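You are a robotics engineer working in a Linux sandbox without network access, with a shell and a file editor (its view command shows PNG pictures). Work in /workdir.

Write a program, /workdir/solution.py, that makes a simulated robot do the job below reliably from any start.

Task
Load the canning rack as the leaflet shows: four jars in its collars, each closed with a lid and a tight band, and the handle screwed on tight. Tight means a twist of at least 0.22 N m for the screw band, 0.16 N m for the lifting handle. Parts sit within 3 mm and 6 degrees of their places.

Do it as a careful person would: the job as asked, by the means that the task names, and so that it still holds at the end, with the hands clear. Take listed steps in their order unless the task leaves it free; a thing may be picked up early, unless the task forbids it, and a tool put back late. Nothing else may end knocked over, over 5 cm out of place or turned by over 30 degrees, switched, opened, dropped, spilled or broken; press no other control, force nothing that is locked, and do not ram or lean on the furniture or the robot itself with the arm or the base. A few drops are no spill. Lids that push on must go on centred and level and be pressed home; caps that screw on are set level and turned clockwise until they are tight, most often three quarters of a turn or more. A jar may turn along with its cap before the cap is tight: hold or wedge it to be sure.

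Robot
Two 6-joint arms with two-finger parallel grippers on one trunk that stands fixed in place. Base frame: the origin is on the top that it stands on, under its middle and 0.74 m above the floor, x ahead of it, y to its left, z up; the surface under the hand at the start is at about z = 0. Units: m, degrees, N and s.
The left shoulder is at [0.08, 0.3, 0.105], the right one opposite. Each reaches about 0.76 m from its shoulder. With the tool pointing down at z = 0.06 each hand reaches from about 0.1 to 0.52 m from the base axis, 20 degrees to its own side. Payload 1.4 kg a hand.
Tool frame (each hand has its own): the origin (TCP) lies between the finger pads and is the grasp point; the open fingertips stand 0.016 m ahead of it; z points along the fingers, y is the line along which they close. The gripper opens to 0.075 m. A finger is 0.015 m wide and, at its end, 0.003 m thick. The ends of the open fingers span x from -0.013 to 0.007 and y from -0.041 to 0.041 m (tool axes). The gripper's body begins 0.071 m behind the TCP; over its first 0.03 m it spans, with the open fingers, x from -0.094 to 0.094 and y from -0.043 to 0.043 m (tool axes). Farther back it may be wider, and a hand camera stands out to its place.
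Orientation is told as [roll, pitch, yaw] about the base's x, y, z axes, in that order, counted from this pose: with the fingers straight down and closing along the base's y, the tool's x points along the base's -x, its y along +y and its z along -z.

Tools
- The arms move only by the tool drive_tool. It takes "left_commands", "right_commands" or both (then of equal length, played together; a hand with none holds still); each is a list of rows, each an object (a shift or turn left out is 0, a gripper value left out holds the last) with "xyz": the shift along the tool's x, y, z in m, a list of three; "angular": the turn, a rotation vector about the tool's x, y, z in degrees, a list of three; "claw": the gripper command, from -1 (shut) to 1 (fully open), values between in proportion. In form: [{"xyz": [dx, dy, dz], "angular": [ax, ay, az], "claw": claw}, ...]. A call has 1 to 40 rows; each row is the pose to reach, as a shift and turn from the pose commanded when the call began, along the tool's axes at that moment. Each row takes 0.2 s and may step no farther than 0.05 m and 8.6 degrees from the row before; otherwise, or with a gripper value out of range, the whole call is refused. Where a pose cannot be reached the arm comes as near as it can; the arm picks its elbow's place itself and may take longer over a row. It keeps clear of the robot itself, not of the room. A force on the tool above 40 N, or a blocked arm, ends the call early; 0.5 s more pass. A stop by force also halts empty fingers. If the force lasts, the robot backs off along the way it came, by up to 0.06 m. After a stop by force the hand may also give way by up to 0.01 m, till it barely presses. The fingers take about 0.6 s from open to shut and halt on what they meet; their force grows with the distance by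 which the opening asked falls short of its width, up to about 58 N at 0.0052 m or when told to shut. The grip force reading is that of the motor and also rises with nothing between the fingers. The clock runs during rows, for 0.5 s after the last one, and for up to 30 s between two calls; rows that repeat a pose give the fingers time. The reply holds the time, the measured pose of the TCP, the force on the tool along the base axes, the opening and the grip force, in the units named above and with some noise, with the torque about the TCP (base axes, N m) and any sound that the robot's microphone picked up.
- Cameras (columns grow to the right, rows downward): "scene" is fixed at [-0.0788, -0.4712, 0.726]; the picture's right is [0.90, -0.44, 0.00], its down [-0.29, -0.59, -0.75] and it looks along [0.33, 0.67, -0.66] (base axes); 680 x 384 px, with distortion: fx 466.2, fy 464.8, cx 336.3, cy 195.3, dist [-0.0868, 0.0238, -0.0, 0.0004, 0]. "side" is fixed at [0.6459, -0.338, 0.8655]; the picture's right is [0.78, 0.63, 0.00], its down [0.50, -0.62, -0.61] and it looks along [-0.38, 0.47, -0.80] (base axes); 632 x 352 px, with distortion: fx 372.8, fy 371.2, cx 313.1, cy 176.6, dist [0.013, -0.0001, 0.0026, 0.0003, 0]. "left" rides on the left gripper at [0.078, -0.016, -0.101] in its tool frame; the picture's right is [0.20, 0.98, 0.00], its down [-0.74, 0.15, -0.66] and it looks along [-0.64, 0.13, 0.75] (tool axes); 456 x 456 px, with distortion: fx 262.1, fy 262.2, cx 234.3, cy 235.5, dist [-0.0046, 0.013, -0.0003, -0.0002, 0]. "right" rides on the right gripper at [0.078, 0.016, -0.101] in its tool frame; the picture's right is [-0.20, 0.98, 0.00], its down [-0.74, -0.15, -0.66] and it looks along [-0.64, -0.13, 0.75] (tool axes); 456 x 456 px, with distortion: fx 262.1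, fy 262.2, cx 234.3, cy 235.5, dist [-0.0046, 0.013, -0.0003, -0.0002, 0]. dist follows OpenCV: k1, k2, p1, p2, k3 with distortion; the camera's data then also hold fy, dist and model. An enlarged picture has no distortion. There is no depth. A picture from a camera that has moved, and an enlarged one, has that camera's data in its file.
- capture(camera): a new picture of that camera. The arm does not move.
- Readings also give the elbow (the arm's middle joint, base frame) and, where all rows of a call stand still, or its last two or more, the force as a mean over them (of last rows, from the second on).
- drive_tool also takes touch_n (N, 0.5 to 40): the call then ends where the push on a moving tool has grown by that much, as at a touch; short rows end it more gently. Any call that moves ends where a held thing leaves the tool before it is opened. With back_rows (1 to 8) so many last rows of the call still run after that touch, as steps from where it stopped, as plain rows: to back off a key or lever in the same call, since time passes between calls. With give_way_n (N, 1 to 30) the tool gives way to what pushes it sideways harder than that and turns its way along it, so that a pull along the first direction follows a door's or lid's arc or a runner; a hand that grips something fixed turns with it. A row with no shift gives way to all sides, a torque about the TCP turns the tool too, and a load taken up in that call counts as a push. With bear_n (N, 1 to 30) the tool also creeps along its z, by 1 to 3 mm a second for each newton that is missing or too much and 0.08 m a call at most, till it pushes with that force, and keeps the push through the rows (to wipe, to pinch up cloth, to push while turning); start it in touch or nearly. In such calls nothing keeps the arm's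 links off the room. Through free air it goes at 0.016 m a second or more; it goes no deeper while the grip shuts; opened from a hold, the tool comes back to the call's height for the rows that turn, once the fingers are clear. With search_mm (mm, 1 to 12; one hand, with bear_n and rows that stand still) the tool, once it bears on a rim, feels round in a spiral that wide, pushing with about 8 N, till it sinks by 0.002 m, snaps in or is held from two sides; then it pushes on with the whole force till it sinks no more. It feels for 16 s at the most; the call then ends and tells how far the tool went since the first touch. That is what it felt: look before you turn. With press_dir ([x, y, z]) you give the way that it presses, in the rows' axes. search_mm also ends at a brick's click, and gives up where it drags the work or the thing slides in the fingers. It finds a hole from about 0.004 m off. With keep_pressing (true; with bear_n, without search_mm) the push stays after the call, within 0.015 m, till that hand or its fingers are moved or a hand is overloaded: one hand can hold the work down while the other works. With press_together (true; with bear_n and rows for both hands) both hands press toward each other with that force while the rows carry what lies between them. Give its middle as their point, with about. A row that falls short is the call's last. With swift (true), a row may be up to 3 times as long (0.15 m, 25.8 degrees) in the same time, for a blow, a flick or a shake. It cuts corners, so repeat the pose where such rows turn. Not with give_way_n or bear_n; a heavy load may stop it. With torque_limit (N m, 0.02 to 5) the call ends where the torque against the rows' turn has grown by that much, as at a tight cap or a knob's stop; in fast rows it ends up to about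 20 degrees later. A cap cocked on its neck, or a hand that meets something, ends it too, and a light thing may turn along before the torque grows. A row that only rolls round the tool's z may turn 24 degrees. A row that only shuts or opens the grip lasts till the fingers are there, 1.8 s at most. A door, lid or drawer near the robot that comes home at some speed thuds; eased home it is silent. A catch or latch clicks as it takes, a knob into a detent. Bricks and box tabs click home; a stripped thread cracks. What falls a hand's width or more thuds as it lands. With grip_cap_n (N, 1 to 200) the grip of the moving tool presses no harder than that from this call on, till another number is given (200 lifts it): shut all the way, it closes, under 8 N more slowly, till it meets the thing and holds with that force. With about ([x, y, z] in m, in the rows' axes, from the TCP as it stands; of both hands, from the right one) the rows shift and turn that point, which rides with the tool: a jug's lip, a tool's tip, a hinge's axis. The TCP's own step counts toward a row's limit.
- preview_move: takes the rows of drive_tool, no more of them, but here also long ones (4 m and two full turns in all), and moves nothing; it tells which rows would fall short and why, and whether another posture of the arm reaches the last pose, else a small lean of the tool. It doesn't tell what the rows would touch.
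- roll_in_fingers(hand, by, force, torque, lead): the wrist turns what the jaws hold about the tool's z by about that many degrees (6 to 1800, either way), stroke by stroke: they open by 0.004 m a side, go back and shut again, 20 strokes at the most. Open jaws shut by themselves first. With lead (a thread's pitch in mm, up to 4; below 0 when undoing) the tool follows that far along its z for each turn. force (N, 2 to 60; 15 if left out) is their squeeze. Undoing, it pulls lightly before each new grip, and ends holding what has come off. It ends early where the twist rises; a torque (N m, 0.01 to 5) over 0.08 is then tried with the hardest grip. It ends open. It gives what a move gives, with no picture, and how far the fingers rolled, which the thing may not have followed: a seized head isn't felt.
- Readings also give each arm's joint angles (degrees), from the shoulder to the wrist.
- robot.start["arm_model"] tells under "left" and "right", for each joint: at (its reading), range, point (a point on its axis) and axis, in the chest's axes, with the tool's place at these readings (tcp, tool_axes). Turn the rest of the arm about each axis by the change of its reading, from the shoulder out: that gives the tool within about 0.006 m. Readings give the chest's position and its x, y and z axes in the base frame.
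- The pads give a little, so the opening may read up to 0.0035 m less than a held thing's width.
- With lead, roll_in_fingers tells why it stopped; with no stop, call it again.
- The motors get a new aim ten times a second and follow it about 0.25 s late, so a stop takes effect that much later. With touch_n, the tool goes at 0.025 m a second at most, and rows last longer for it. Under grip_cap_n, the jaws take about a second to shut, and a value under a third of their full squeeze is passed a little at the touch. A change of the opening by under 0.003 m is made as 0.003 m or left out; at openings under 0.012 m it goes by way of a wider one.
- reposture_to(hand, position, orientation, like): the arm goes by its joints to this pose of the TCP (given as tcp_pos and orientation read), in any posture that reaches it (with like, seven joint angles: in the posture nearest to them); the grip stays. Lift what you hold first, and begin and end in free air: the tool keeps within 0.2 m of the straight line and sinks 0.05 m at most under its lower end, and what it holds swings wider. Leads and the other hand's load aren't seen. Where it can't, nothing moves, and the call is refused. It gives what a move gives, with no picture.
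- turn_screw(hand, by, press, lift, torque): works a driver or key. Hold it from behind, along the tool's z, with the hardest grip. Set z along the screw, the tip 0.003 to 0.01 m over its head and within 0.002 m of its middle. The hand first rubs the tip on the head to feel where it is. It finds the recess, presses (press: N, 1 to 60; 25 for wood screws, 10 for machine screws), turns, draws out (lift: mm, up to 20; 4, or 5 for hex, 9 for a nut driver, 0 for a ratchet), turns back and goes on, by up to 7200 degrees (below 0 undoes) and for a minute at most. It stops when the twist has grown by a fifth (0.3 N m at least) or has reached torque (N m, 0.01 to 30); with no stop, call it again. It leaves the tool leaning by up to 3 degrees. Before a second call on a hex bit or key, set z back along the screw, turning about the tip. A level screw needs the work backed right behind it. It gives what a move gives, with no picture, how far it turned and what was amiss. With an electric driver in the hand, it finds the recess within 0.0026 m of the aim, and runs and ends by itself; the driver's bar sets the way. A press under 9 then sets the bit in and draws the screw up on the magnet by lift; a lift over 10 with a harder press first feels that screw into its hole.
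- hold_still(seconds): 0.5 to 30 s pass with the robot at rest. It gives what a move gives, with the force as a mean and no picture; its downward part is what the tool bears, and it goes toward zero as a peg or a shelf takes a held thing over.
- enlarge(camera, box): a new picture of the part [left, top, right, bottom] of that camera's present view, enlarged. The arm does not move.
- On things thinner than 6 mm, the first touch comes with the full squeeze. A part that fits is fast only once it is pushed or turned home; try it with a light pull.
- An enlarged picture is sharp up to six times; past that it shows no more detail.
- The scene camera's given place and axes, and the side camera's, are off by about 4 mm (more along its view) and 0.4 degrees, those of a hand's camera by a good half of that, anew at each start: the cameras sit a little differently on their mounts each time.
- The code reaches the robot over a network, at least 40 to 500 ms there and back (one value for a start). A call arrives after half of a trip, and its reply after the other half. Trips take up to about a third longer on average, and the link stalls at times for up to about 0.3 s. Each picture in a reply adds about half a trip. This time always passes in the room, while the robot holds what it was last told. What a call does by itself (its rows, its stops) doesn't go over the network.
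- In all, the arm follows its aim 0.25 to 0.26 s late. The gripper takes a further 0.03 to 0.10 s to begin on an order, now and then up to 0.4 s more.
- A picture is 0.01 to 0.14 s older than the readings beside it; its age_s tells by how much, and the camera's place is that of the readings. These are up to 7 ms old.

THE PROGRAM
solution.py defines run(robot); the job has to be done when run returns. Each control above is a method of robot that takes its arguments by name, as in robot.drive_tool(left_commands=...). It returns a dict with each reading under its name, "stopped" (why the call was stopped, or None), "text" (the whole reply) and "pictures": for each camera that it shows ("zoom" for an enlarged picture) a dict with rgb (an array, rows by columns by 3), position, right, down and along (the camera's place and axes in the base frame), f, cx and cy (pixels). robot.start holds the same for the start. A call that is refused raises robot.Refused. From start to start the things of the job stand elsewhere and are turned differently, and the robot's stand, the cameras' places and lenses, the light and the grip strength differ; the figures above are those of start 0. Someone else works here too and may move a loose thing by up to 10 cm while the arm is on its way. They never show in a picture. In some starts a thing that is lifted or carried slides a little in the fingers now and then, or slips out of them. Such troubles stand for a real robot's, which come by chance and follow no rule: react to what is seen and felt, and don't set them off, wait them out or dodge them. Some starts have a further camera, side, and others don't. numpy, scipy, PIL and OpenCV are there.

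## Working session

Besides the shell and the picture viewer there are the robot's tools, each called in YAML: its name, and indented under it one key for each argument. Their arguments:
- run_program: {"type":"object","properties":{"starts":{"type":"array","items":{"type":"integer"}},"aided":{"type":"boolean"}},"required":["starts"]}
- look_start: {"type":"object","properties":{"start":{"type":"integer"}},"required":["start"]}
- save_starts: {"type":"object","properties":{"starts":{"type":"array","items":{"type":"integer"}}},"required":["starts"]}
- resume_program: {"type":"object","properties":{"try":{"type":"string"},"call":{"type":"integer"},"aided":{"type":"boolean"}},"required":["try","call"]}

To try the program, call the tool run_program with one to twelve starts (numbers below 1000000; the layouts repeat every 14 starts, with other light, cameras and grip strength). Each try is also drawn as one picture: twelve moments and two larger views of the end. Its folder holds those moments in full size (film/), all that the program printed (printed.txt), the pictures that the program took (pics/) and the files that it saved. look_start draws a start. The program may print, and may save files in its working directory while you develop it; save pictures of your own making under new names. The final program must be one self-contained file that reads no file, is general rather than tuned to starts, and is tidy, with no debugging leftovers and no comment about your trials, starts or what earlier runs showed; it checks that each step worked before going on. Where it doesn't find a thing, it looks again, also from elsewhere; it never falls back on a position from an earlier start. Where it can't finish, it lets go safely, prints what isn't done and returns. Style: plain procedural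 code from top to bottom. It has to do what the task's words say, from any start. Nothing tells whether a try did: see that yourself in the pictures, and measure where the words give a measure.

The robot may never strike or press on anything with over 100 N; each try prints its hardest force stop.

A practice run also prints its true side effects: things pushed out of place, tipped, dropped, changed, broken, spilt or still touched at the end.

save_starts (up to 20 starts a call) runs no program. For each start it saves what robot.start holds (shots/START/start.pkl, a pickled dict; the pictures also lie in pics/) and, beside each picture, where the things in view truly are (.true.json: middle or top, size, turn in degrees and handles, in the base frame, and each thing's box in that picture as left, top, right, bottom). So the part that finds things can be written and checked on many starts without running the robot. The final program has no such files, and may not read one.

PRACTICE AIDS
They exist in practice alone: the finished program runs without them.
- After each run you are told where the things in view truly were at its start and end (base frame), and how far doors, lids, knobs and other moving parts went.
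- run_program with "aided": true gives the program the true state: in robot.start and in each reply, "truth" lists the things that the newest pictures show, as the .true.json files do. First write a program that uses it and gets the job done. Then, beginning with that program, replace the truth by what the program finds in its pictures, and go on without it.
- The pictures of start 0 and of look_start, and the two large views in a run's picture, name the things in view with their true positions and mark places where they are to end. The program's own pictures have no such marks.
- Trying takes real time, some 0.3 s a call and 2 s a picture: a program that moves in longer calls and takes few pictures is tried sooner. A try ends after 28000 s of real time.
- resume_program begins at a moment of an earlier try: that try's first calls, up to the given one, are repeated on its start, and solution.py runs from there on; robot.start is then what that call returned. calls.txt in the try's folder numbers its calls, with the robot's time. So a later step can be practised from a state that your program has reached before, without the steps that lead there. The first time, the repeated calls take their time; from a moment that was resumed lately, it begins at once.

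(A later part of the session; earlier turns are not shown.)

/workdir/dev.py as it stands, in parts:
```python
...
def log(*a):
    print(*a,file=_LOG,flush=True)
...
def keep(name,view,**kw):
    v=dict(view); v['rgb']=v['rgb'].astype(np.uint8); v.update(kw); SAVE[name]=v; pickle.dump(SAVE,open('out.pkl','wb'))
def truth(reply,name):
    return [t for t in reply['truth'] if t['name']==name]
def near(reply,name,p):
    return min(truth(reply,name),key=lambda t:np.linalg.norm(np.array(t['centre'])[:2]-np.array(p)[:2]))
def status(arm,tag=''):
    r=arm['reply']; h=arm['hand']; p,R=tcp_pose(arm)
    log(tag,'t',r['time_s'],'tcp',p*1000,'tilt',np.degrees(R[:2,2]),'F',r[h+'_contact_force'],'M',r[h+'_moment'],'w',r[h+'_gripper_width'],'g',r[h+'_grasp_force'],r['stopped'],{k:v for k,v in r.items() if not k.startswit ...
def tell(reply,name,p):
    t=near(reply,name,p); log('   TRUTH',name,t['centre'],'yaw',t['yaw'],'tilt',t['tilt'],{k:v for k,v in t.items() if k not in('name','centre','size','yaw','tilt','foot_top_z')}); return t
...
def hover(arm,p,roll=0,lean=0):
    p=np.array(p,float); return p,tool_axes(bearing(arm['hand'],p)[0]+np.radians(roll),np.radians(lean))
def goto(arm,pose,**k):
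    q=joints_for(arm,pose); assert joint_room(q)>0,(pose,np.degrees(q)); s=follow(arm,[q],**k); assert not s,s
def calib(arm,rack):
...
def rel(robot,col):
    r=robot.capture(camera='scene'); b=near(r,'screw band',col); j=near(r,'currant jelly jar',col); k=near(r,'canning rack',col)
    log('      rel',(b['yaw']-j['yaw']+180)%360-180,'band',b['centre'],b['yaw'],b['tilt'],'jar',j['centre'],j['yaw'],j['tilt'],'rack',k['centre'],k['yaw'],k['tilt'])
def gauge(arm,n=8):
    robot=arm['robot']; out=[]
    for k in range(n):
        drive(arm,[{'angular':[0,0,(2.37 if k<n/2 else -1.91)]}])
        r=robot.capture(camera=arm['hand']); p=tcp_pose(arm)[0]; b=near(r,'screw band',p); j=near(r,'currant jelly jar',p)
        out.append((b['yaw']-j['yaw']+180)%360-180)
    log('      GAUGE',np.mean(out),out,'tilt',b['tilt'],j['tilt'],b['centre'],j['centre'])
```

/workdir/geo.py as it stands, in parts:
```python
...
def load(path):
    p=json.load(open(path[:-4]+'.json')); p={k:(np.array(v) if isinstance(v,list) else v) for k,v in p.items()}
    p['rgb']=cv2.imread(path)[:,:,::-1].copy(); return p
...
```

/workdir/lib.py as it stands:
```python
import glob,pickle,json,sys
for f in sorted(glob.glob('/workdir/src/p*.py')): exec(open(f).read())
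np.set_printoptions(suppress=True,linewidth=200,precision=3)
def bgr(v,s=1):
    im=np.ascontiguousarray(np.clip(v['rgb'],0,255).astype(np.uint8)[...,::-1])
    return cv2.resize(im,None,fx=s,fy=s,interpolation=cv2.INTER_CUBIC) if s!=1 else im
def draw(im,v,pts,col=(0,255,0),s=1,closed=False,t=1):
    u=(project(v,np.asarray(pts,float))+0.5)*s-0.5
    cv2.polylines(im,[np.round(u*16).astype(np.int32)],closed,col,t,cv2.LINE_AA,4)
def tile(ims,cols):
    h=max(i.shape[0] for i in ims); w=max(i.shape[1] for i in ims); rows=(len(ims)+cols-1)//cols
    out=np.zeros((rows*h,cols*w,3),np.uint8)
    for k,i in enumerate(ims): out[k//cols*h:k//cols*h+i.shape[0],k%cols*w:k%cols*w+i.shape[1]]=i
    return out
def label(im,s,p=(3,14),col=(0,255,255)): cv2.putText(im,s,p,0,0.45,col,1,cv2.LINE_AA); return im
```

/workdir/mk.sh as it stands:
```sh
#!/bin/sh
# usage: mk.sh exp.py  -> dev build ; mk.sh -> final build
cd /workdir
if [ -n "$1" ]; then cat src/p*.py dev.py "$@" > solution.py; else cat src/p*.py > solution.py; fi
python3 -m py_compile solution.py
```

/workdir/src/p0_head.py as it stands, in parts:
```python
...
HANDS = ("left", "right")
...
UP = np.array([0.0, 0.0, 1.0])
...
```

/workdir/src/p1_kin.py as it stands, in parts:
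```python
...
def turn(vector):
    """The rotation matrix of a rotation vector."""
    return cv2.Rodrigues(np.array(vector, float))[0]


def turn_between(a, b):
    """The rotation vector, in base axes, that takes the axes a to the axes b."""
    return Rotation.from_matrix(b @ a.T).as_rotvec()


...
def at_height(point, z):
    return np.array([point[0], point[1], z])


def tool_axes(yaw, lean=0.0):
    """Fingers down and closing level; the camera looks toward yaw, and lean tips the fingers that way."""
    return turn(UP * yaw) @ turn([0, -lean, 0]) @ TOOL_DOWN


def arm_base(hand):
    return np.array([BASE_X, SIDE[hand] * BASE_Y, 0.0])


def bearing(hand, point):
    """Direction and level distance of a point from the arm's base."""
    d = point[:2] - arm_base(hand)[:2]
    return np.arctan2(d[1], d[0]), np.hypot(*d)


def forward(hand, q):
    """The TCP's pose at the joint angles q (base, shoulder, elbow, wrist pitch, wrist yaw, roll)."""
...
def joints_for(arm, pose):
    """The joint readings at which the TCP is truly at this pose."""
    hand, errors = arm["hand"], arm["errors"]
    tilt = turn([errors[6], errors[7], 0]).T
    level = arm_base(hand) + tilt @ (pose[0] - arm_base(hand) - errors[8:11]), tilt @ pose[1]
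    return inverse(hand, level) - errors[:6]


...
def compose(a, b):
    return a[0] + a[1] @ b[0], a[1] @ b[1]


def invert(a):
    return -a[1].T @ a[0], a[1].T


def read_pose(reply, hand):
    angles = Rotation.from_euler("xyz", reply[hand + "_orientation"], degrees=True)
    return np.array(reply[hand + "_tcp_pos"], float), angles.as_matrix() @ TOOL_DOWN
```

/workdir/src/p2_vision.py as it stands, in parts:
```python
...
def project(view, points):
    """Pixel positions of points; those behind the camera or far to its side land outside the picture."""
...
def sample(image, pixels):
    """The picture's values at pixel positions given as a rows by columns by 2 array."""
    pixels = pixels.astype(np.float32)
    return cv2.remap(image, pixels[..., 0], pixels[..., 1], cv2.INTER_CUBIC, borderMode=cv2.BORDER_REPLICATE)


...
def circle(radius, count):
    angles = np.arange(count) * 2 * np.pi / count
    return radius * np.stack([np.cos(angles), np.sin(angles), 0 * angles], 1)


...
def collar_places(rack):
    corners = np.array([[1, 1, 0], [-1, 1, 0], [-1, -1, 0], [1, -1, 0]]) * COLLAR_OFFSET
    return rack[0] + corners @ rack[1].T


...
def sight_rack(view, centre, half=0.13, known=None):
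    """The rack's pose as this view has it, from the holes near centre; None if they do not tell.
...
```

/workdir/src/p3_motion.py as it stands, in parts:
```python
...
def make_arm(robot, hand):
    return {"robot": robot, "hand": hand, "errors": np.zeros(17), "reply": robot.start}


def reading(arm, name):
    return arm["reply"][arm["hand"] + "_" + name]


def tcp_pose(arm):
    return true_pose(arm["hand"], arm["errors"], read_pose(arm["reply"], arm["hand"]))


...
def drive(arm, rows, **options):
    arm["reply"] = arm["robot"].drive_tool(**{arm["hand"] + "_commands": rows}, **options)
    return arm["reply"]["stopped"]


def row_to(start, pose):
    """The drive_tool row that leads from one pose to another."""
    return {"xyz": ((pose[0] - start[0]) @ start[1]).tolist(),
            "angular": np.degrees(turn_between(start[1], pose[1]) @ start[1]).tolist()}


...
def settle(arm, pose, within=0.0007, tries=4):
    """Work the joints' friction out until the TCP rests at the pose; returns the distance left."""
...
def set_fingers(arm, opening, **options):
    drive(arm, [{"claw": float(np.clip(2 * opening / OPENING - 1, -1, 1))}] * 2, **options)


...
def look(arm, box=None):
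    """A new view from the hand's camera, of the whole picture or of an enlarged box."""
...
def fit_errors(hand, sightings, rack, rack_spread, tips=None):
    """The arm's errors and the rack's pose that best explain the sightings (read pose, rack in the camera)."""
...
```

```bash
cd /workdir && cut -c1-150 runs/018_start3/log.txt | head -30; cat > t13.py <<'EOF'
from lib import *
q0,D=pickle.load(open('runs/018_start3/k.pkl','rb'))
def jac(q):
    p,R=forward('left',q); J=np.zeros((6,6))
    for i in range(6):
        a,B=forward('left',q+1e-5*np.eye(6)[i]); J[:,i]=np.r_[a-p,turn_between(R,B)]/1e-5
    return J
X=np.array([q0+d[0]-d[1] for d in D]); T=np.array([-jac(d[1]).T@np.r_[d[5],d[4]] for d in D])
for i in range(6):
    c=np.polyfit(X[:,i],T[:,i],1); print(i,c,np.std(T[:,i]-np.polyval(c,X[:,i])),np.std(T[:,i]))
EOF
python3 t13.py
```

```text
0 t 214.7 tcp [288.77 190.11  70.87] tilt [-0.02 -0.87] F [-0.3, 2.1, 18.3] M [0.24, -0.12, 0.0] w 0.0529 g 54.2 None {}
1 t 216.3 tcp [287.03 188.19  71.21] tilt [-0.98 -1.87] F [2.5, 3.3, 16.0] M [0.15, -0.22, -0.04] w 0.0529 g 53.9 None {}
2 t 217.9 tcp [288.81 188.07  71.29] tilt [-0.18 -2.58] F [1.6, 2.4, 14.5] M [0.33, 0.3, 0.04] w 0.0529 g 54.1 None {}
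3 t 219.6 tcp [289.25 187.16  71.69] tilt [ 0.26 -1.59] F [-1.0, 3.9, 10.5] M [0.06, 0.31, 0.07] w 0.0529 g 54.1 None {}
4 t 221.2 tcp [286.63 188.51  71.05] tilt [-0.66 -1.66] F [4.0, 1.3, 14.4] M [0.18, 0.01, -0.06] w 0.0529 g 54.0 None {}
5 t 222.9 tcp [288.54 189.25  71.1 ] tilt [-0.37 -1.6 ] F [-0.5, 1.7, 9.8] M [0.03, -0.12, -0.01] w 0.0529 g 54.0 None {}
6 t 224.5 tcp [288.54 188.73  70.82] tilt [-0.2  -1.68] F [-0.2, 2.5, 16.1] M [0.22, 0.02, 0.04] w 0.0529 g 54.1 None {}
7 t 226.2 tcp [287.55 189.33  70.9 ] tilt [-0.42 -1.23] F [0.8, 0.2, 12.0] M [-0.12, -0.08, 0.08] w 0.0529 g 54.4 None {}
8 t 227.8 tcp [288.08 186.38  70.14] tilt [-0.23 -1.34] F [0.4, 8.1, 20.7] M [-0.03, -0.07, -0.04] w 0.0529 g 54.0 None {}
9 t 229.4 tcp [288.2  189.13  70.77] tilt [-0.12 -0.73] F [0.5, 0.5, 15.3] M [0.11, -0.05, -0.14] w 0.0529 g 53.7 None {}
10 t 231.1 tcp [288.98 188.48  70.99] tilt [ 0.03 -0.79] F [-0.4, 0.2, 12.4] M [0.19, 0.02, 0.11] w 0.0529 g 54.1 None {}
11 t 232.7 tcp [288.87 186.48  70.8 ] tilt [ 0.19 -0.99] F [-0.9, 6.3, 16.8] M [-0.06, -0.04, 0.1] w 0.0529 g 53.8 None {}
12 t 234.3 tcp [288.49 187.86  70.82] tilt [ 0.38 -0.97] F [0.6, 1.3, 13.7] M [0.24, 0.19, -0.06] w 0.0529 g 53.5 None {}
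13 t 236.0 tcp [289.13 188.8   70.93] tilt [-0.14 -1.7 ] F [0.3, 1.0, 12.7] M [0.27, 0.05, -0.01] w 0.0529 g 53.8 None {}
14 t 237.6 tcp [286.56 189.17  70.42] tilt [-0.22 -0.99] F [2.6, 0.3, 16.5] M [-0.03, 0.1, 0.0] w 0.0529 g 54.0 None {}
15 t 239.2 tcp [287.45 187.7   71.26] tilt [-1.14 -2.64] F [0.7, 2.5, 8.8] M [0.08, -0.34, 0.03] w 0.0529 g 54.1 None {}
16 t 240.9 tcp [286.29 188.19  69.61] tilt [-0.41 -0.8 ] F [2.0, 5.5, 22.0] M [-0.03, -0.25, -0.07] w 0.0529 g 53.7 None {}
17 t 242.5 tcp [289.   189.49  70.47] tilt [-0.63 -1.66] F [-1.1, -0.1, 11.6] M [0.11, -0.23, 0.08] w 0.0529 g 54.2 None {}
18 t 244.2 tcp [288.43 187.96  70.62] tilt [-0.29 -1.51] F [-0.1, 3.8, 12.7] M [-0.13, -0.06, -0.05] w 0.0529 g 53.6 None {}
19 t 245.8 tcp [288.63 187.46  70.49] tilt [-0.21 -2.46] F [0.8, 3.7, 17.2] M [0.32, 0.18, -0.13] w 0.0529 g 53.5 None {}
20 t 247.6 tcp [288.59 188.22  70.26] tilt [-0.21 -0.9 ] F [0.6, 2.4, 13.8] M [-0.13, -0.17, 0.05] w 0.0529 g 53.7 None {}
21 t 249.2 tcp [290.15 189.44  71.27] tilt [ 0.08 -1.59] F [-1.7, -1.7, 3.9] M [0.16, 0.07, 0.02] w 0.0529 g 53.9 None {}
22 t 250.9 tcp [288.93 187.41  71.11] tilt [-0.13 -2.16] F [1.4, 1.2, 9.2] M [0.26, 0.18, -0.02] w 0.0529 g 54.1 None {}
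23 t 252.5 tcp [289.11 188.    70.95] tilt [-0.58 -2.61] F [-0.7, 1.5, 7.0] M [0.14, -0.16, -0.04] w 0.0529 g 53.8 None {}
24 t 254.1 tcp [289.23 187.93  70.4 ] tilt [-0.34 -1.94] F [-1.3, 3.0, 11.4] M [-0.14, -0.12, 0.08] w 0.0529 g 54.0 None {}
25 t 255.8 tcp [288.49 187.93  70.81] tilt [ 0.15 -0.52] F [1.3, 0.1, 7.1] M [-0.08, 0.11, 0.06] w 0.0529 g 54.0 None {}
0 [52.252 -0.592] 0.46827366423684436 0.4980959182683868
1 [164.372   3.295] 0.7569722971895847 0.948355401955679
2 [128.09    3.229] 1.0026004617403605 1.0988425764688323
3 [13.616 -0.331] 0.16303958005583682 0.36448978455778736
4 [11.53  -0.126] 0.08608682481178967 0.21627718965196388
5 [ 7.311 -0.041] 0.049567206275390095 0.08933297748448163
```

```bash
cd /workdir && cat >> dev.py <<'EOF'
STIFF=np.array([160,200,160,14,12,8.])
def pushing(hand,q,force):
    tip=forward(hand,q)[0]
    return q+np.array([(forward(hand,q+1e-5*e)[0]-tip)@force/1e-5 for e in np.eye(6)])/STIFF
EOF
cat > exp.py <<'EOF'
def run(robot):
    L=make_arm(robot,'left'); L['errors'],rack=pickle.load(open('/workdir/runs/007_start3/cal.pkl','rb'))
    drive(L,[{}])
    cols=sorted(collar_places(rack),key=lambda c:-bearing('left',c)[1]); col=cols[0]
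    ya=bearing('left',col)[0]+np.radians(70)
    for n,(P,S) in enumerate(((30,0),(30,4),(30,8),(30,12))):
        set_fingers(L,0.066); home=(at_height(col,0.0725),tool_axes(ya)); settle(L,home); set_fingers(L,0)
        drive(L,[{}]*6,bear_n=P); status(L,'borne %d %g'%(P,S))
        def cmd(spin,s):
            A=tool_axes(ya-np.radians(spin)); return forward('left',pushing('left',joints_for(L,(home[0],A)),A[:,0]*s))
        last=np.zeros(2)
        for goal in ((0,S),(12,S),(24,S),(36,S),(36,0)):
            drive(L,[row_to(cmd(*last),cmd(*(last+(goal-last)*f))) for f in np.arange(1,7)/6],bear_n=P if goal[1] or not goal[0] or S==0 else 15); last=np.array(goal,float); status(L,str(goal))
            log('    Ftool',np.array(reading(L,'contact_force'))@tcp_pose(L)[1]); rel(robot,col)
            if L['reply']['stopped']: break
        drive(L,[{}]*6,bear_n=2); status(L,'eased')
        gauge(L); rel(robot,col)
        k=near(robot.capture(camera='scene'),'currant jelly jar',col); col=at_height(k['centre'],0)
EOF
./mk.sh exp.py
```

```text
(no output)
```

resume_program:
  try: "013_start3"
  call: 189
  aided: true

```text
start 3: the program ran to its end; ended at 326 s after 138 calls; force stops 0; side effects: cn band1 is still touched; picture: runs/019_start3/film.png
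truly, at the start (base frame, m): canning rack middle [0.252, 0.244, 0.012], turned -99.0 degrees; currant jelly jar middle [0.379, 0.49, 0.032], turned 96.0 degrees; sealing lid middle [0.298, 0.616, 0.026], turned -100.0 degrees; currant jelly jar middle [0.433, 0.371, 0.032], turned 42.0 degrees; sealing lid middle [0.284, 0.534, 0.026], turned -100.0 degrees; currant jelly jar middle [0.251, 0.07, 0.032], turned -21.0 degrees; sealing lid middle [0.289, -0.037, 0.026], turned -102.0 degrees; currant jelly jar middle [0.416, -0.001, 0.032], turned 117.0 degrees; sealing lid middle [0.272, -0.119, 0.026], turned -102.0 degrees; lifting handle middle [0.471, 0.271, 0.012], turned 113.0 degrees; screw band middle [0.47, 0.543, 0.007], turned -98.0 degrees; screw band middle [0.266, 0.442, 0.007], turned -2.0 degrees; screw band middle [0.145, 0.022, 0.007], turned -173.0 degrees; screw band middle [0.35, -0.217, 0.007], turned -132.0 degrees; lid stand middle [0.291, 0.575, 0.012], turned -100.0 degrees; enamel canning pot middle [0.585, -0.25, 0.083], turned -90.0 degrees
truly, at the end (base frame, m): canning rack middle [0.236, 0.232, 0.012], turned -102.0 degrees; currant jelly jar middle [0.291, 0.268, 0.036], turned 58.0 degrees; sealing lid middle [0.298, 0.616, 0.026], turned -100.0 degrees; currant jelly jar middle [0.433, 0.371, 0.032], turned 42.0 degrees; sealing lid middle [0.273, 0.179, 0.068], turned -105.0 degrees; currant jelly jar middle [0.273, 0.178, 0.036], turned 73.0 degrees; sealing lid middle [0.289, -0.037, 0.026], turned -102.0 degrees; currant jelly jar middle [0.416, -0.001, 0.032], turned 117.0 degrees; sealing lid middle [0.272, -0.119, 0.026], turned -102.0 degrees; lifting handle middle [0.471, 0.271, 0.012], turned 113.0 degrees;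 screw band middle [0.47, 0.543, 0.007], turned -98.0 degrees; screw band middle [0.273, 0.178, 0.064], turned 9.0 degrees; screw band middle [0.145, 0.022, 0.007], turned -173.0 degrees; screw band middle [0.35, -0.217, 0.007], turned -132.0 degrees; handle stand middle [0.44, 0.085, 0.011], turned -90.0 degrees; enamel canning pot middle [0.585, -0.25, 0.083], turned -90.0 degrees
```

```bash
cd /workdir && cut -c1-190 runs/019_start3/log.txt | head -90; cat runs/019_start3/printed.txt | tail -5
```

```text
borne 30 0 t 217.8 tcp [286.27 190.34  66.29] tilt [-0.52 -0.86] F [2.5, 3.4, 23.7] M [0.18, -0.12, 0.1] w 0.0524 g 53.4 None {}
(0, 0) t 219.7 tcp [285.59 189.85  64.26] tilt [-0.67 -0.99] F [3.8, 4.2, 31.0] M [0.4, 0.05, 0.01] w 0.0524 g 53.7 None {}
    Ftool [ -5.02   0.16 -31.11]
      rel -61.0 band [0.289, 0.19, 0.064] 156.0 0 jar [0.289, 0.19, 0.036] -143.0 0 rack [0.252, 0.244, 0.012] -99.0 0
(12, 0) t 221.8 tcp [285.06 189.99  64.08] tilt [-1.05 -0.84] F [4.6, 0.6, 30.1] M [0.59, 0.09, 0.22] w 0.0524 g 52.0 None {}
    Ftool [ -3.42  -2.17 -30.19]
      rel -61.0 band [0.288, 0.19, 0.064] 146.0 0 jar [0.289, 0.19, 0.036] -153.0 0 rack [0.252, 0.244, 0.012] -99.0 0
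(24, 0) t 223.8 tcp [285.05 190.11  64.12] tilt [-0.58 -0.39] F [3.1, 1.7, 30.0] M [0.44, 0.07, 0.28] w 0.0524 g 52.2 None {}
    Ftool [ -3.15   0.31 -30.04]
      rel -62.0 band [0.289, 0.19, 0.064] 133.0 0 jar [0.289, 0.19, 0.036] -165.0 0 rack [0.251, 0.244, 0.012] -99.0 0
(36, 0) t 225.8 tcp [284.77 190.67  63.83] tilt [-0.86 -0.41] F [2.4, 1.7, 28.6] M [0.29, -0.27, 0.21] w 0.0524 g 52.2 None {}
    Ftool [ -2.21   1.13 -28.64]
      rel -62.0 band [0.288, 0.19, 0.064] 121.0 0 jar [0.288, 0.19, 0.036] -177.0 0 rack [0.251, 0.244, 0.012] -99.0 0
(36, 0) t 227.9 tcp [284.66 190.86  63.74] tilt [-0.86 -0.39] F [4.3, 0.8, 33.1] M [0.45, -0.23, 0.1] w 0.0524 g 52.4 None {}
    Ftool [ -3.84  -0.09 -33.17]
      rel -62.0 band [0.288, 0.19, 0.064] 121.0 0 jar [0.288, 0.19, 0.036] -177.0 0 rack [0.251, 0.244, 0.012] -99.0 0
eased t 230.0 tcp [287.3  190.15  69.1 ] tilt [-0.46 -0.52] F [-2.6, 0.4, 4.2] M [0.0, -0.08, 0.02] w 0.0521 g 52.2 None {}
      GAUGE -62.375 [-63.0, -62.0, -62.0, -62.0, -62.0, -62.0, -63.0, -63.0] tilt 0 0 [0.288, 0.19, 0.064] [0.288, 0.19, 0.036]
      rel -63.0 band [0.288, 0.19, 0.064] 116.0 0 jar [0.288, 0.19, 0.036] 179.0 0 rack [0.251, 0.244, 0.012] -99.0 0
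borne 30 4 t 246.5 tcp [284.53 189.91  66.53] tilt [-0.04 -0.2 ] F [2.9, 2.0, 26.2] M [0.38, 0.17, -0.07] w 0.0516 g 53.4 None {}
(0, 4) t 248.4 tcp [283.1  187.89  65.57] tilt [-0.39 -1.01] F [6.3, 6.0, 31.3] M [0.44, 0.13, -0.14] w 0.0516 g 53.4 None {}
    Ftool [ -8.16  -0.37 -31.44]
      rel -62.0 band [0.288, 0.19, 0.064] 118.0 0 jar [0.288, 0.19, 0.036] -180.0 0 rack [0.251, 0.243, 0.012] -99.0 0
(12, 4) t 250.4 tcp [282.6  187.54  64.39] tilt [-0.7  -0.65] F [7.7, 5.7, 31.5] M [0.43, 0.06, 0.2] w 0.0513 g 52.5 None {}
    Ftool [ -9.05   0.22 -31.65]
      rel -62.0 band [0.288, 0.189, 0.064] 110.0 0 jar [0.288, 0.189, 0.036] 172.0 0 rack [0.251, 0.243, 0.012] -99.0 0
(24, 4) t 252.5 tcp [281.58 188.82  64.65] tilt [-0.94 -0.56] F [4.7, 4.0, 25.1] M [0.15, -0.3, 0.23] w 0.0513 g 52.5 None {}
    Ftool [ -5.42   1.77 -25.21]
      rel -63.0 band [0.288, 0.19, 0.064] 98.0 0 jar [0.288, 0.19, 0.036] 161.0 0 rack [0.251, 0.243, 0.012] -100.0 0
(36, 4) t 254.5 tcp [281.42 189.24  64.18] tilt [-0.97 -0.17] F [8.9, 2.8, 31.0] M [-0.05, -0.11, 0.22] w 0.0513 g 52.2 None {}
    Ftool [ -8.73   1.09 -31.15]
      rel -63.0 band [0.288, 0.189, 0.064] 86.0 0 jar [0.288, 0.189, 0.036] 149.0 0 rack [0.251, 0.243, 0.012] -100.0 0
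(36, 0) t 256.6 tcp [286.03 189.43  68.69] tilt [-0.37 -0.33] F [0.2, 0.7, 14.7] M [0.05, -0.35, 0.01] w 0.0513 g 52.3 None {}
    Ftool [ -0.2    0.59 -14.7 ]
      rel -63.0 band [0.288, 0.189, 0.064] 84.0 0 jar [0.288, 0.189, 0.036] 147.0 0 rack [0.251, 0.243, 0.012] -100.0 0
eased t 258.7 tcp [286.23 189.33  69.39] tilt [-0.37 -0.34] F [-3.7, 1.0, 3.9] M [-0.03, -0.2, 0.04] w 0.0513 g 52.4 None {}
      GAUGE -63.0 [-63.0, -63.0, -63.0, -63.0, -63.0, -63.0, -63.0, -63.0] tilt 0 0 [0.288, 0.189, 0.065] [0.288, 0.189, 0.036]
      rel -62.0 band [0.288, 0.189, 0.064] 82.0 0 jar [0.288, 0.189, 0.036] 144.0 0 rack [0.251, 0.243, 0.012] -100.0 0
borne 30 8 t 275.2 tcp [285.62 189.3   66.76] tilt [ 0.09 -0.34] F [3.1, 2.8, 26.3] M [0.27, 0.09, -0.05] w 0.0524 g 54.4 None {}
(0, 8) t 277.0 tcp [281.41 187.56  64.43] tilt [-0.71 -0.49] F [9.7, 8.0, 31.3] M [0.43, 0.1, -0.16] w 0.0524 g 52.4 None {}
    Ftool [-12.07  -0.91 -31.49]
      rel -63.0 band [0.287, 0.189, 0.065] 83.0 1 jar [0.287, 0.189, 0.036] 146.0 1 rack [0.251, 0.243, 0.012] -100.0 0
(12, 8) t 279.1 tcp [279.68 186.93  64.46] tilt [-1.74 -0.47] F [6.6, 7.0, 28.2] M [0.37, -0.15, 0.3] w 0.0516 g 48.9 None {}
    Ftool [ -8.57   2.32 -28.44]
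      rel -63.0 band [0.287, 0.189, 0.064] 78.0 0 jar [0.287, 0.189, 0.036] 141.0 0 rack [0.251, 0.243, 0.012] -100.0 0
(24, 8) t 281.1 tcp [278.66 187.67  64.36] tilt [-1.62 -0.14] F [10.0, 6.4, 28.1] M [0.19, -0.07, 0.25] w 0.0516 g 49.0 None {}
    Ftool [-10.92   2.34 -28.39]
      rel -63.0 band [0.287, 0.189, 0.064] 66.0 0 jar [0.287, 0.189, 0.036] 129.0 0 rack [0.25, 0.243, 0.012] -100.0 0
(36, 8) t 283.2 tcp [278.49 188.52  64.4 ] tilt [-1.6   0.07] F [8.9, 3.1, 28.6] M [0.2, -0.24, 0.26] w 0.0516 g 48.8 None {}
    Ftool [ -8.53   1.63 -28.83]
      rel -63.0 band [0.286, 0.188, 0.064] 54.0 0 jar [0.287, 0.188, 0.036] 117.0 0 rack [0.25, 0.243, 0.012] -100.0 0
(36, 0) t 285.2 tcp [284.83 188.93  68.54] tilt [-0.77 -0.28] F [-1.9, 1.2, 13.7] M [0.01, -0.4, 0.13] w 0.0516 g 48.8 None {}
    Ftool [  1.87   1.46 -13.68]
      rel -63.0 band [0.287, 0.188, 0.064] 53.0 0 jar [0.287, 0.188, 0.036] 116.0 0 rack [0.25, 0.242, 0.012] -100.0 0
eased t 287.3 tcp [285.11 188.72  69.14] tilt [-0.88 -0.29] F [-2.5, 1.6, 4.3] M [-0.02, -0.14, 0.05] w 0.0516 g 48.4 None {}
      GAUGE -63.5 [-63.0, -63.0, -63.0, -64.0, -63.0, -64.0, -64.0, -64.0] tilt 0 0 [0.287, 0.188, 0.064] [0.287, 0.188, 0.036]
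      rel -64.0 band [0.287, 0.188, 0.064] 49.0 0 jar [0.287, 0.188, 0.036] 113.0 0 rack [0.25, 0.242, 0.012] -100.0 0
borne 30 12 t 305.0 tcp [283.71 187.99  66.68] tilt [-0.41 -0.53] F [2.5, 3.5, 26.8] M [0.31, 0.02, 0.0] w 0.0529 g 54.1 None {}
(0, 12) t 306.9 tcp [266.18 172.7   67.5 ] tilt [-4.73 -5.16] F [6.7, 5.7, 23.0] M [0.4, -0.28, -0.16] w 0.0529 g 54.2 None {}
    Ftool [ -5.91  -0.75 -23.89]
      rel -63.0 band [0.27, 0.172, 0.064] 46.0 0 jar [0.27, 0.172, 0.036] 109.0 0 rack [0.235, 0.227, 0.012] -102.0 0
(12, 12) t 308.9 tcp [255.88 167.8   65.78] tilt [-7.78 -6.59] F [8.9, 3.9, 27.2] M [0.48, 0.0, 0.25] w 0.0529 g 53.4 None {}
    Ftool [ -4.54  -2.42 -28.42]
      rel -63.0 band [0.262, 0.167, 0.065] 39.0 1 jar [0.262, 0.167, 0.036] 102.0 1 rack [0.23, 0.224, 0.012] -104.0 0
(24, 12) t 311.1 tcp [254.82 168.87  64.24] tilt [-7.83 -5.96] F [10.3, 4.3, 31.4] M [0.3, -0.12, 0.28] w 0.0532 g 53.9 None {}
    Ftool [ -5.75  -1.54 -32.79]
      rel -64.0 band [0.261, 0.167, 0.065] 27.0 1 jar [0.262, 0.167, 0.036] 91.0 1 rack [0.23, 0.224, 0.012] -104.0 0
(36, 12) t 313.1 tcp [253.54 170.95  64.49] tilt [-8.05 -5.29] F [11.0, -0.1, 32.8] M [0.31, -0.18, 0.33] w 0.0532 g 54.2 None {}
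    Ftool [ -5.4   -4.53 -33.87]
      rel -63.0 band [0.26, 0.168, 0.065] 17.0 2 jar [0.261, 0.168, 0.037] 80.0 2 rack [0.23, 0.224, 0.012] -104.0 0
(36, 0) t 315.2 tcp [263.78 172.42  67.77] tilt [-6.37 -5.07] F [-4.9, -5.0, 12.5] M [0.12, 0.05, 0.06] w 0.0532 g 54.4 None {}
    Ftool [  7.26  -4.79 -11.39]
      rel -63.0 band [0.263, 0.17, 0.065] 14.0 1 jar [0.263, 0.169, 0.037] 77.0 1 rack [0.229, 0.224, 0.012] -104.0 0
eased t 317.2 tcp [269.23 178.32  68.36] tilt [-4.73 -3.29] F [-4.3, -2.8, 3.6] M [-0.1, 0.15, 0.07] w 0.0532 g 53.9 None {}
      GAUGE -63.625 [-63.0, -63.0, -63.0, -64.0, -64.0, -64.0, -64.0, -64.0] tilt 0 0 [0.273, 0.178, 0.064] [0.273, 0.178, 0.036]
      rel -64.0 band [0.273, 0.178, 0.064] 9.0 0 jar [0.273, 0.178, 0.036] 73.0 0 rack [0.236, 0.232, 0.012] -102.0 0
```

```bash
cd /workdir
cat > t14.py <<'EOF'
from lib import *
def things(n):
    out=[]
    for m in range(n%14,34,14):
        for f in glob.glob(f'shots/{m}/pics/*.true.json'):
            d=json.load(open(f)); d=d['things'] if isinstance(d,dict) else d
            for t in d:
                if not any(o['name']==t['name'] and np.linalg.norm(np.array(o['centre'])-t['centre'])<0.015 for o in out): out.append(t)
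    return out
if __name__=='__main__':
  allt={}
  for n in range(14):
    T=things(n); allt[n]=T
    rk=[t for t in T if t['name']=='canning rack']
    if not rk: print(n,'no rack'); continue
    rk=rk[0]; rack=(at_height(rk['centre'],0),turn(UP*np.radians(rk['yaw'])))
    s=f"{n:2d} rack {rk['centre'][:2]} {rk['yaw']:5.0f} "
    for h in HANDS: s+=h[0]+str(sorted(int(1000*bearing(h,c)[1]) for c in collar_places(rack)))+' '
    for t in T:
        if t['name']=='lifting handle': s+=f" handle {t['centre']} y{t['yaw']:.0f} t{t['tilt']} rL{bearing('left',np.array(t['centre']))[1]:.2f} rR{bearing('right',np.array(t['centre']))[1]:.2f}"
        if t['name']=='handle stand': s+=f" stand {t['centre'][:2]}"
    print(s,[sum(t['name']==k for t in T) for k in ('currant jelly jar','sealing lid','screw band')])
  pickle.dump(allt,open('layouts.pkl','wb'))
EOF
python3 t14.py
```

```text
 0 rack [0.3, 0.2]   -90 l[201, 242, 291, 321] r[493, 536, 579, 616]  handle [0.474, 0.146, 0.012] y7 t86 rL0.44 rR0.61 [4, 4, 4]
 1 rack [0.297, 0.204]   -90 l[197, 238, 287, 316] r[496, 538, 582, 618]  handle [0.42, -0.265, 0.012] y-64 t86 rL0.67 rR0.36 [4, 4, 4]
 2 rack [0.191, -0.145]  -167 l[417, 423, 509, 514] r[138, 204, 221, 267]  handle [0.337, -0.157, 0.012] y-110 t86 rL0.53 rR0.31 stand [0.44, -0.365] [4, 4, 4]
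 3 rack [0.252, 0.244]   -99 l[153, 168, 245, 254] r[524, 542, 616, 631]  handle [0.471, 0.271, 0.012] y113 t86 rL0.41 rR0.70 [4, 4, 4]
 4 rack [0.328, 0.231]    -4 l[226, 245, 318, 332] r[535, 573, 622, 655]  handle [0.146, -0.182, 0.012] y178 t86 rL0.49 rR0.15 [4, 4, 4]
 5 rack [0.175, -0.079]    25 l[346, 360, 438, 449] r[184, 249, 265, 313]  handle [0.388, -0.289, 0.017] y32 t92 rL0.67 rR0.33 stand [0.378, -0.251] [4, 4, 4]
 6 rack [0.347, 0.112]   -89 l[279, 337, 360, 407] r[438, 495, 516, 566]  handle [0.457, -0.243, 0.012] y-3 t86 rL0.67 rR0.40 stand [0.44, -0.065] [4, 4, 4]
 7 rack [0.315, 0.121]   -91 l[247, 305, 330, 375] r[429, 479, 512, 555]  handle [0.179, -0.195, 0.012] y-137 t86 rL0.51 rR0.16 [4, 4, 4]
 8 rack [0.234, 0.078]  -111 l[219, 273, 304, 345] r[369, 376, 461, 466]  handle [0.37, -0.17, 0.012] y60 t86 rL0.56 rR0.34 [4, 4, 4]
 9 rack [0.289, 0.293]    96 l[181, 196, 273, 283] r[574, 618, 658, 697]  handle [0.427, 0.272, 0.012] y-162 t86 rL0.37 rR0.68 [4, 4, 4]
10 rack [0.246, -0.21]  -154 l[494, 504, 586, 594] r[166, 167, 256, 256]  handle [0.283, -0.756, 0.012] y-111 t86 rL1.08 rR0.51 stand [0.44, -0.465] [4, 4, 4]
11 rack [0.281, 0.201]   -80 l[178, 238, 262, 306] r[483, 538, 563, 611]  handle [0.427, 0.366, 0.012] y107 t86 rL0.37 rR0.76 [4, 4, 4]
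12 rack [0.166, 0.121]  -164 l[155, 183, 247, 266] r[371, 422, 455, 497]  handle [0.396, -0.3, 0.012] y-19 t86 rL0.69 rR0.34 [4, 4, 4]
13 rack [0.286, 0.028]   -83 l[290, 345, 372, 417] r[333, 399, 407, 463]  handle [0.343, -0.305, 0.013] y-106 t86 rL0.67 rR0.28 stand [0.44, -0.165] [4, 4, 4]
```

```bash
cd /workdir && cat > t15.py <<'EOF'
from lib import *
A=pickle.load(open('layouts.pkl','rb'))
for n,T in A.items():
    print(n,[(t['name'][:10],t['centre'],t['size'],t['yaw'],t['tilt']) for t in T if t['name'] not in('currant jelly jar','sealing lid','screw band','lifting handle','canning rack','lid stand','handle stand')])
ims=[]
for n,T in A.items():
    im=np.full((260,600,3),255,np.uint8); P=lambda p:(int(300-p[1]*350),int(245-p[0]*350))
    for h in HANDS: cv2.circle(im,P(arm_base(h)),12,(0,0,0),-1); cv2.circle(im,P(arm_base(h)),int(.45*350),(200,200,200),1)
    for t in T:
        col={'currant jelly jar':(0,0,200),'sealing lid':(0,200,200),'screw band':(0,120,255),'lifting handle':(0,0,0)}.get(t['name'],(180,100,0))
        c=np.array(t['centre']); R=turn(UP*np.radians(t['yaw']))
        if t['name']=='lifting handle': cv2.circle(im,P(c),5,col,-1)
        elif t['name'] in('canning rack','lid stand') or 'leaf' in t['name']:
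            cv2.polylines(im,[np.array([P(c+R@(np.array(t['size'])*[a,b,0]/2)) for a,b in((1,1),(1,-1),(-1,-1),(-1,1))])],True,col)
        else: cv2.circle(im,P(c),int(t['size'][0]*175),col,1)
    ims.append(label(im,str(n),col=(0,0,0)))
cv2.imwrite('tmp/a.png',tile(ims,3))
EOF
python3 t15.py
```

```text
0 [('enamel can', [0.585, -0.3, 0.083], [0.248, 0.242, 0.165], -90.0, 0), ('canning le', [0.62, 0.317, 0.133], [0.42, 0.193, 0.265], -84.0, 0)]
1 [('enamel can', [0.589, -0.309, 0.083], [0.248, 0.242, 0.165], -89.0, 0), ('canning le', [0.637, 0.185, 0.133], [0.42, 0.193, 0.265], -90.0, 0)]
2 [('stoneware ', [0.585, 0.3, 0.076], [0.24, 0.234, 0.153], -90.0, 0)]
3 [('enamel can', [0.585, -0.25, 0.083], [0.248, 0.242, 0.165], -90.0, 0)]
4 [('enamel can', [0.585, -0.3, 0.083], [0.248, 0.242, 0.165], -90.0, 0)]
5 []
6 []
7 [('enamel can', [0.585, -0.4, 0.083], [0.248, 0.242, 0.165], -90.0, 0)]
8 [('enamel can', [0.585, -0.4, 0.083], [0.248, 0.242, 0.165], -90.0, 0)]
9 [('enamel can', [0.585, -0.25, 0.083], [0.248, 0.242, 0.165], -90.0, 0), ('canning le', [0.629, 0.292, 0.133], [0.42, 0.193, 0.265], -89.0, 0)]
10 [('stoneware ', [0.585, 0.2, 0.076], [0.24, 0.234, 0.153], -90.0, 0)]
11 [('enamel can', [0.585, -0.3, 0.083], [0.248, 0.242, 0.165], -90.0, 0), ('canning le', [0.629, 0.135, 0.133], [0.42, 0.193, 0.265], -95.0, 0)]
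12 []
13 []
```

View /workdir/tmp/a.png

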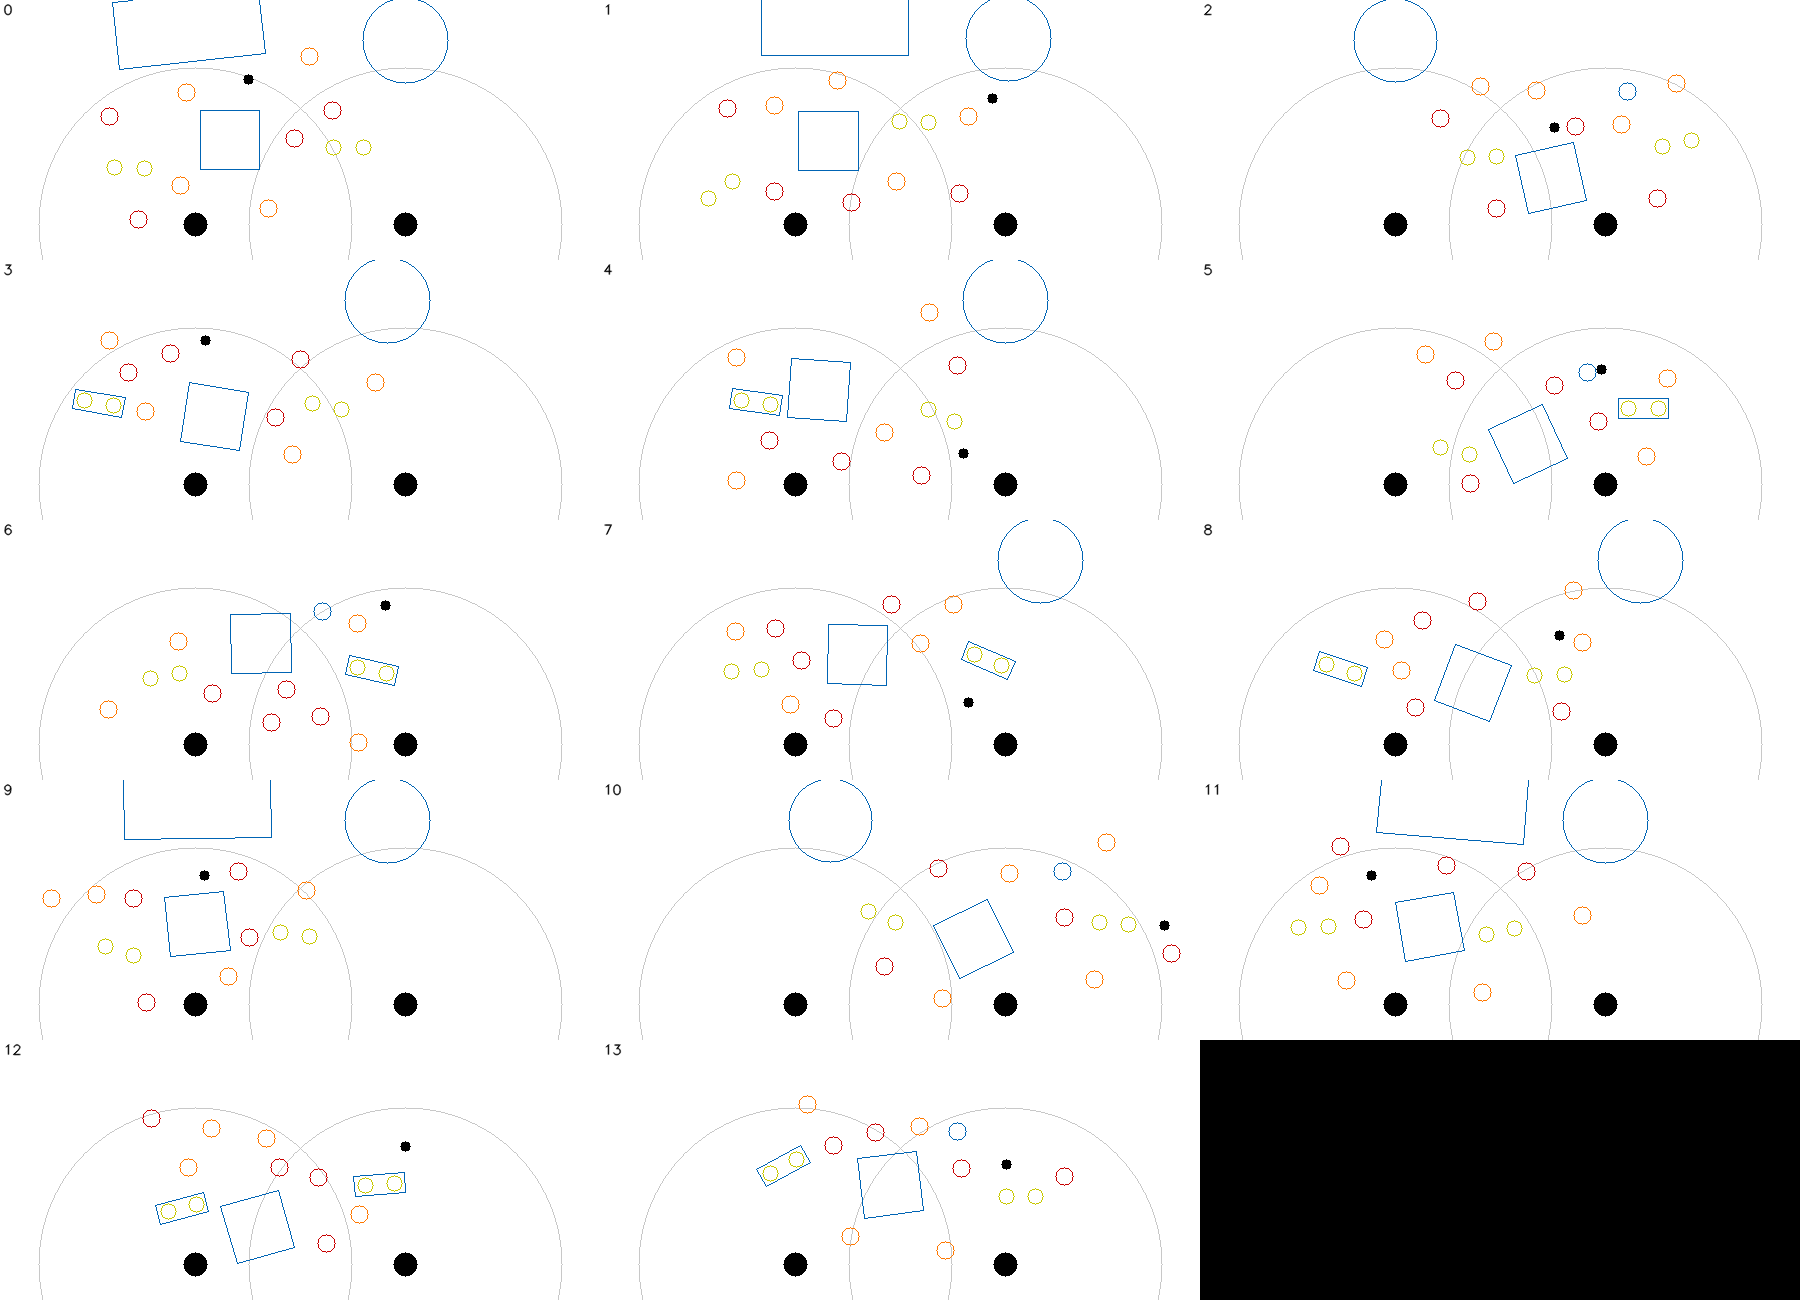

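```bash
cd /workdir && cat >> dev.py <<'EOF'
def calib_far(arm,rack):
    S=[]; h=arm['hand']; b,r=bearing(h,rack[0]); d=np.array([np.cos(b),np.sin(b),0])
    for roll,lean,z,back,side in ((0,25,0.13,0.09,0),(-70,25,0.13,0.09,0.03),(0,45,0.17,0.12,0),(70,25,0.13,0.09,-0.03),(0,15,0.11,0.12,0.0)):
        back=max(back-0.5*(0.57-r),0.02)
        p=at_height(rack[0],z)-d*back+side*np.cross(UP,d); A=tool_axes(b,np.radians(lean))@turn(UP*np.radians(roll))
        goto(arm,(p,A)); drive(arm,[{}]); v=look(arm); x=sight_rack(v,rack[0])
        if not x: log('no rack'); continue
        pose=x['pose']; pose=(pose[0],max([pose[1]@turn(UP*k*np.pi/2) for k in range(4)],key=lambda m:m[:,0]@rack[1][:,0]))
        S.append((read_pose(arm['reply'],h),compose(invert(v['pose']),pose)))
    arm['errors'],rk,e=fit_errors(h,S,rack,np.array([0.0002,0.0002,0.002]))
    log('errors',np.degrees(arm['errors'][:8]),arm['errors'][8:14]*1000,np.degrees(arm['errors'][14:]),rk[0]*1000,e)
EOF
cat > exp.py <<'EOF'
def run(robot):
    L=make_arm(robot,'left'); R=make_arm(robot,'right'); t=truth(robot.start,'canning rack')[0]
    rack=(at_height(t['centre'],0),turn(UP*np.radians(t['yaw'])))
    rack=calib(L,rack); goto(L,hover(L,[0.33,0.36,0.15],0,10)); R['reply']=L['reply']; calib_far(R,rack)
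    pickle.dump((L['errors'],R['errors'],rack),open('cal.pkl','wb'))
    c=np.array([0.37,-0.17,0.012])
    for k,(roll,z) in enumerate(((0,0.12),(-60,0.06),(30,0.06))):
        P=hover(R,at_height(c,z),roll,0); goto(R,P); settle(R,P); t=tell(robot.capture(camera='right'),'lifting handle',c); u=project(look(R),c)
        keep(f'h{k}',look(R,[u[0]-100,u[1]-100,u[0]+100,u[1]+100]),t=t)
EOF
./mk.sh exp.py
```

```text
(no output)
```

run_program:
  starts: [8]
  aided: true

```text
start 8: the program ran to its end; ended at 63 s after 48 calls; force stops 0; side effects: none; picture: runs/020_start8/film.png
truly, at the start (base frame, m): canning rack middle [0.234, 0.078, 0.012], turned -111.0 degrees; currant jelly jar middle [0.414, 0.221, 0.032], turned -172.0 degrees; sealing lid middle [0.287, 0.495, 0.026], turned -108.0 degrees; currant jelly jar middle [0.164, 0.241, 0.032], turned 177.0 degrees; sealing lid middle [0.261, 0.415, 0.026], turned -108.0 degrees; currant jelly jar middle [0.154, -0.176, 0.032], turned 20.0 degrees; sealing lid middle [0.257, -0.099, 0.026], turned -89.0 degrees; currant jelly jar middle [0.466, 0.064, 0.032], turned -70.0 degrees; sealing lid middle [0.259, -0.183, 0.026], turned -89.0 degrees; lifting handle middle [0.37, -0.17, 0.012], turned 60.0 degrees; screw band middle [0.271, 0.281, 0.007], turned -109.0 degrees; screw band middle [0.358, 0.329, 0.007], turned -5.0 degrees; screw band middle [0.498, -0.209, 0.007], turned 125.0 degrees; screw band middle [0.35, -0.235, 0.007], turned 131.0 degrees; enamel canning pot middle [0.585, -0.4, 0.083], turned -90.0 degrees; lid stand middle [0.274, 0.455, 0.012], turned -108.0 degrees
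truly, at the end (base frame, m): canning rack middle [0.234, 0.078, 0.012], turned -111.0 degrees; currant jelly jar middle [0.414, 0.221, 0.032], turned -172.0 degrees; sealing lid middle [0.287, 0.495, 0.026], turned -108.0 degrees; currant jelly jar middle [0.164, 0.241, 0.032], turned 177.0 degrees; sealing lid middle [0.261, 0.415, 0.026], turned -108.0 degrees; currant jelly jar middle [0.154, -0.176, 0.032], turned 20.0 degrees; sealing lid middle [0.257, -0.099, 0.026], turned -89.0 degrees; currant jelly jar middle [0.466, 0.064, 0.032], turned -70.0 degrees; sealing lid middle [0.259, -0.183, 0.026], turned -89.0 degrees; lifting handle middle [0.37, -0.17, 0.012], turned 60.0 degrees; screw band middle [0.271, 0.281, 0.007], turned -109.0 degrees; screw band middle [0.358, 0.329, 0.007], turned -5.0 degrees; screw band middle [0.498, -0.209, 0.007], turned 125.0 degrees; screw band middle [0.35, -0.235, 0.007], turned 131.0 degrees; lid stand middle [0.258, -0.141, 0.012], turned -89.0 degrees; handle stand middle [0.478, -0.106, 0.011], turned -103.0 degrees
```

```bash
cd /workdir && cut -c1-250 runs/020_start8/log.txt | head -70; cat runs/020_start8/printed.txt | tail -5; cat > t16.py <<'EOF'
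from lib import *
D=pickle.load(open('runs/020_start8/out.pkl','rb')); ims=[]
for k in range(3):
    v=D[f'h{k}']; v['rgb']=v['rgb'].astype(np.float32); c=np.array(v['t']['centre']); y=np.radians(v['t']['yaw'])
    a=np.arange(-0.075,0.075,0.00025); ex=np.array([np.cos(y),np.sin(y),0]); ey=np.cross(UP,ex)
    G=c+a[None,:,None]*ey+a[:,None,None]*ex
    im=np.clip(sample(v['rgb'],project(v,G)),0,255).astype(np.uint8)[...,::-1].copy()
    for x in np.arange(-0.07,0.075,0.01):
        i=int(round((x+0.075)/0.00025)); cv2.line(im,(i,0),(i,600),(0,200,0),1); cv2.line(im,(0,i),(600,i),(0,200,0),1); label(im,'%d'%round(x*1000),(i-12,12))
    ims.append(im)
ims+=[bgr(D[f'h{k}'],600/456) for k in range(3)]
cv2.imwrite('tmp/a.png',tile(ims,3))
EOF
python3 t16.py
```

```text
errors [-0.77  0.63 -0.39 -3.1   0.73  0.06  0.32 -1.02] [-10.14   2.59  -1.26  -1.73  -0.6   -0.49] [-0.15 -0.21  0.01] [234.15  77.91   0.  ] 0.6036405793835169
errors [-0.5   0.44  0.79 -1.43 -0.61  5.5  -0.25 -1.04] [-1.82 -2.69 -0.72 -1.82 -0.11  0.12] [-0.14 -0.08  0.05] [234.17  77.93   0.  ] 0.5207934291810538
   TRUTH lifting handle [0.37, -0.17, 0.012] yaw 60.0 tilt 86 {}
   TRUTH lifting handle [0.37, -0.17, 0.012] yaw 60.0 tilt 86 {}
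   TRUTH lifting handle [0.37, -0.17, 0.012] yaw 60.0 tilt 86 {}
```

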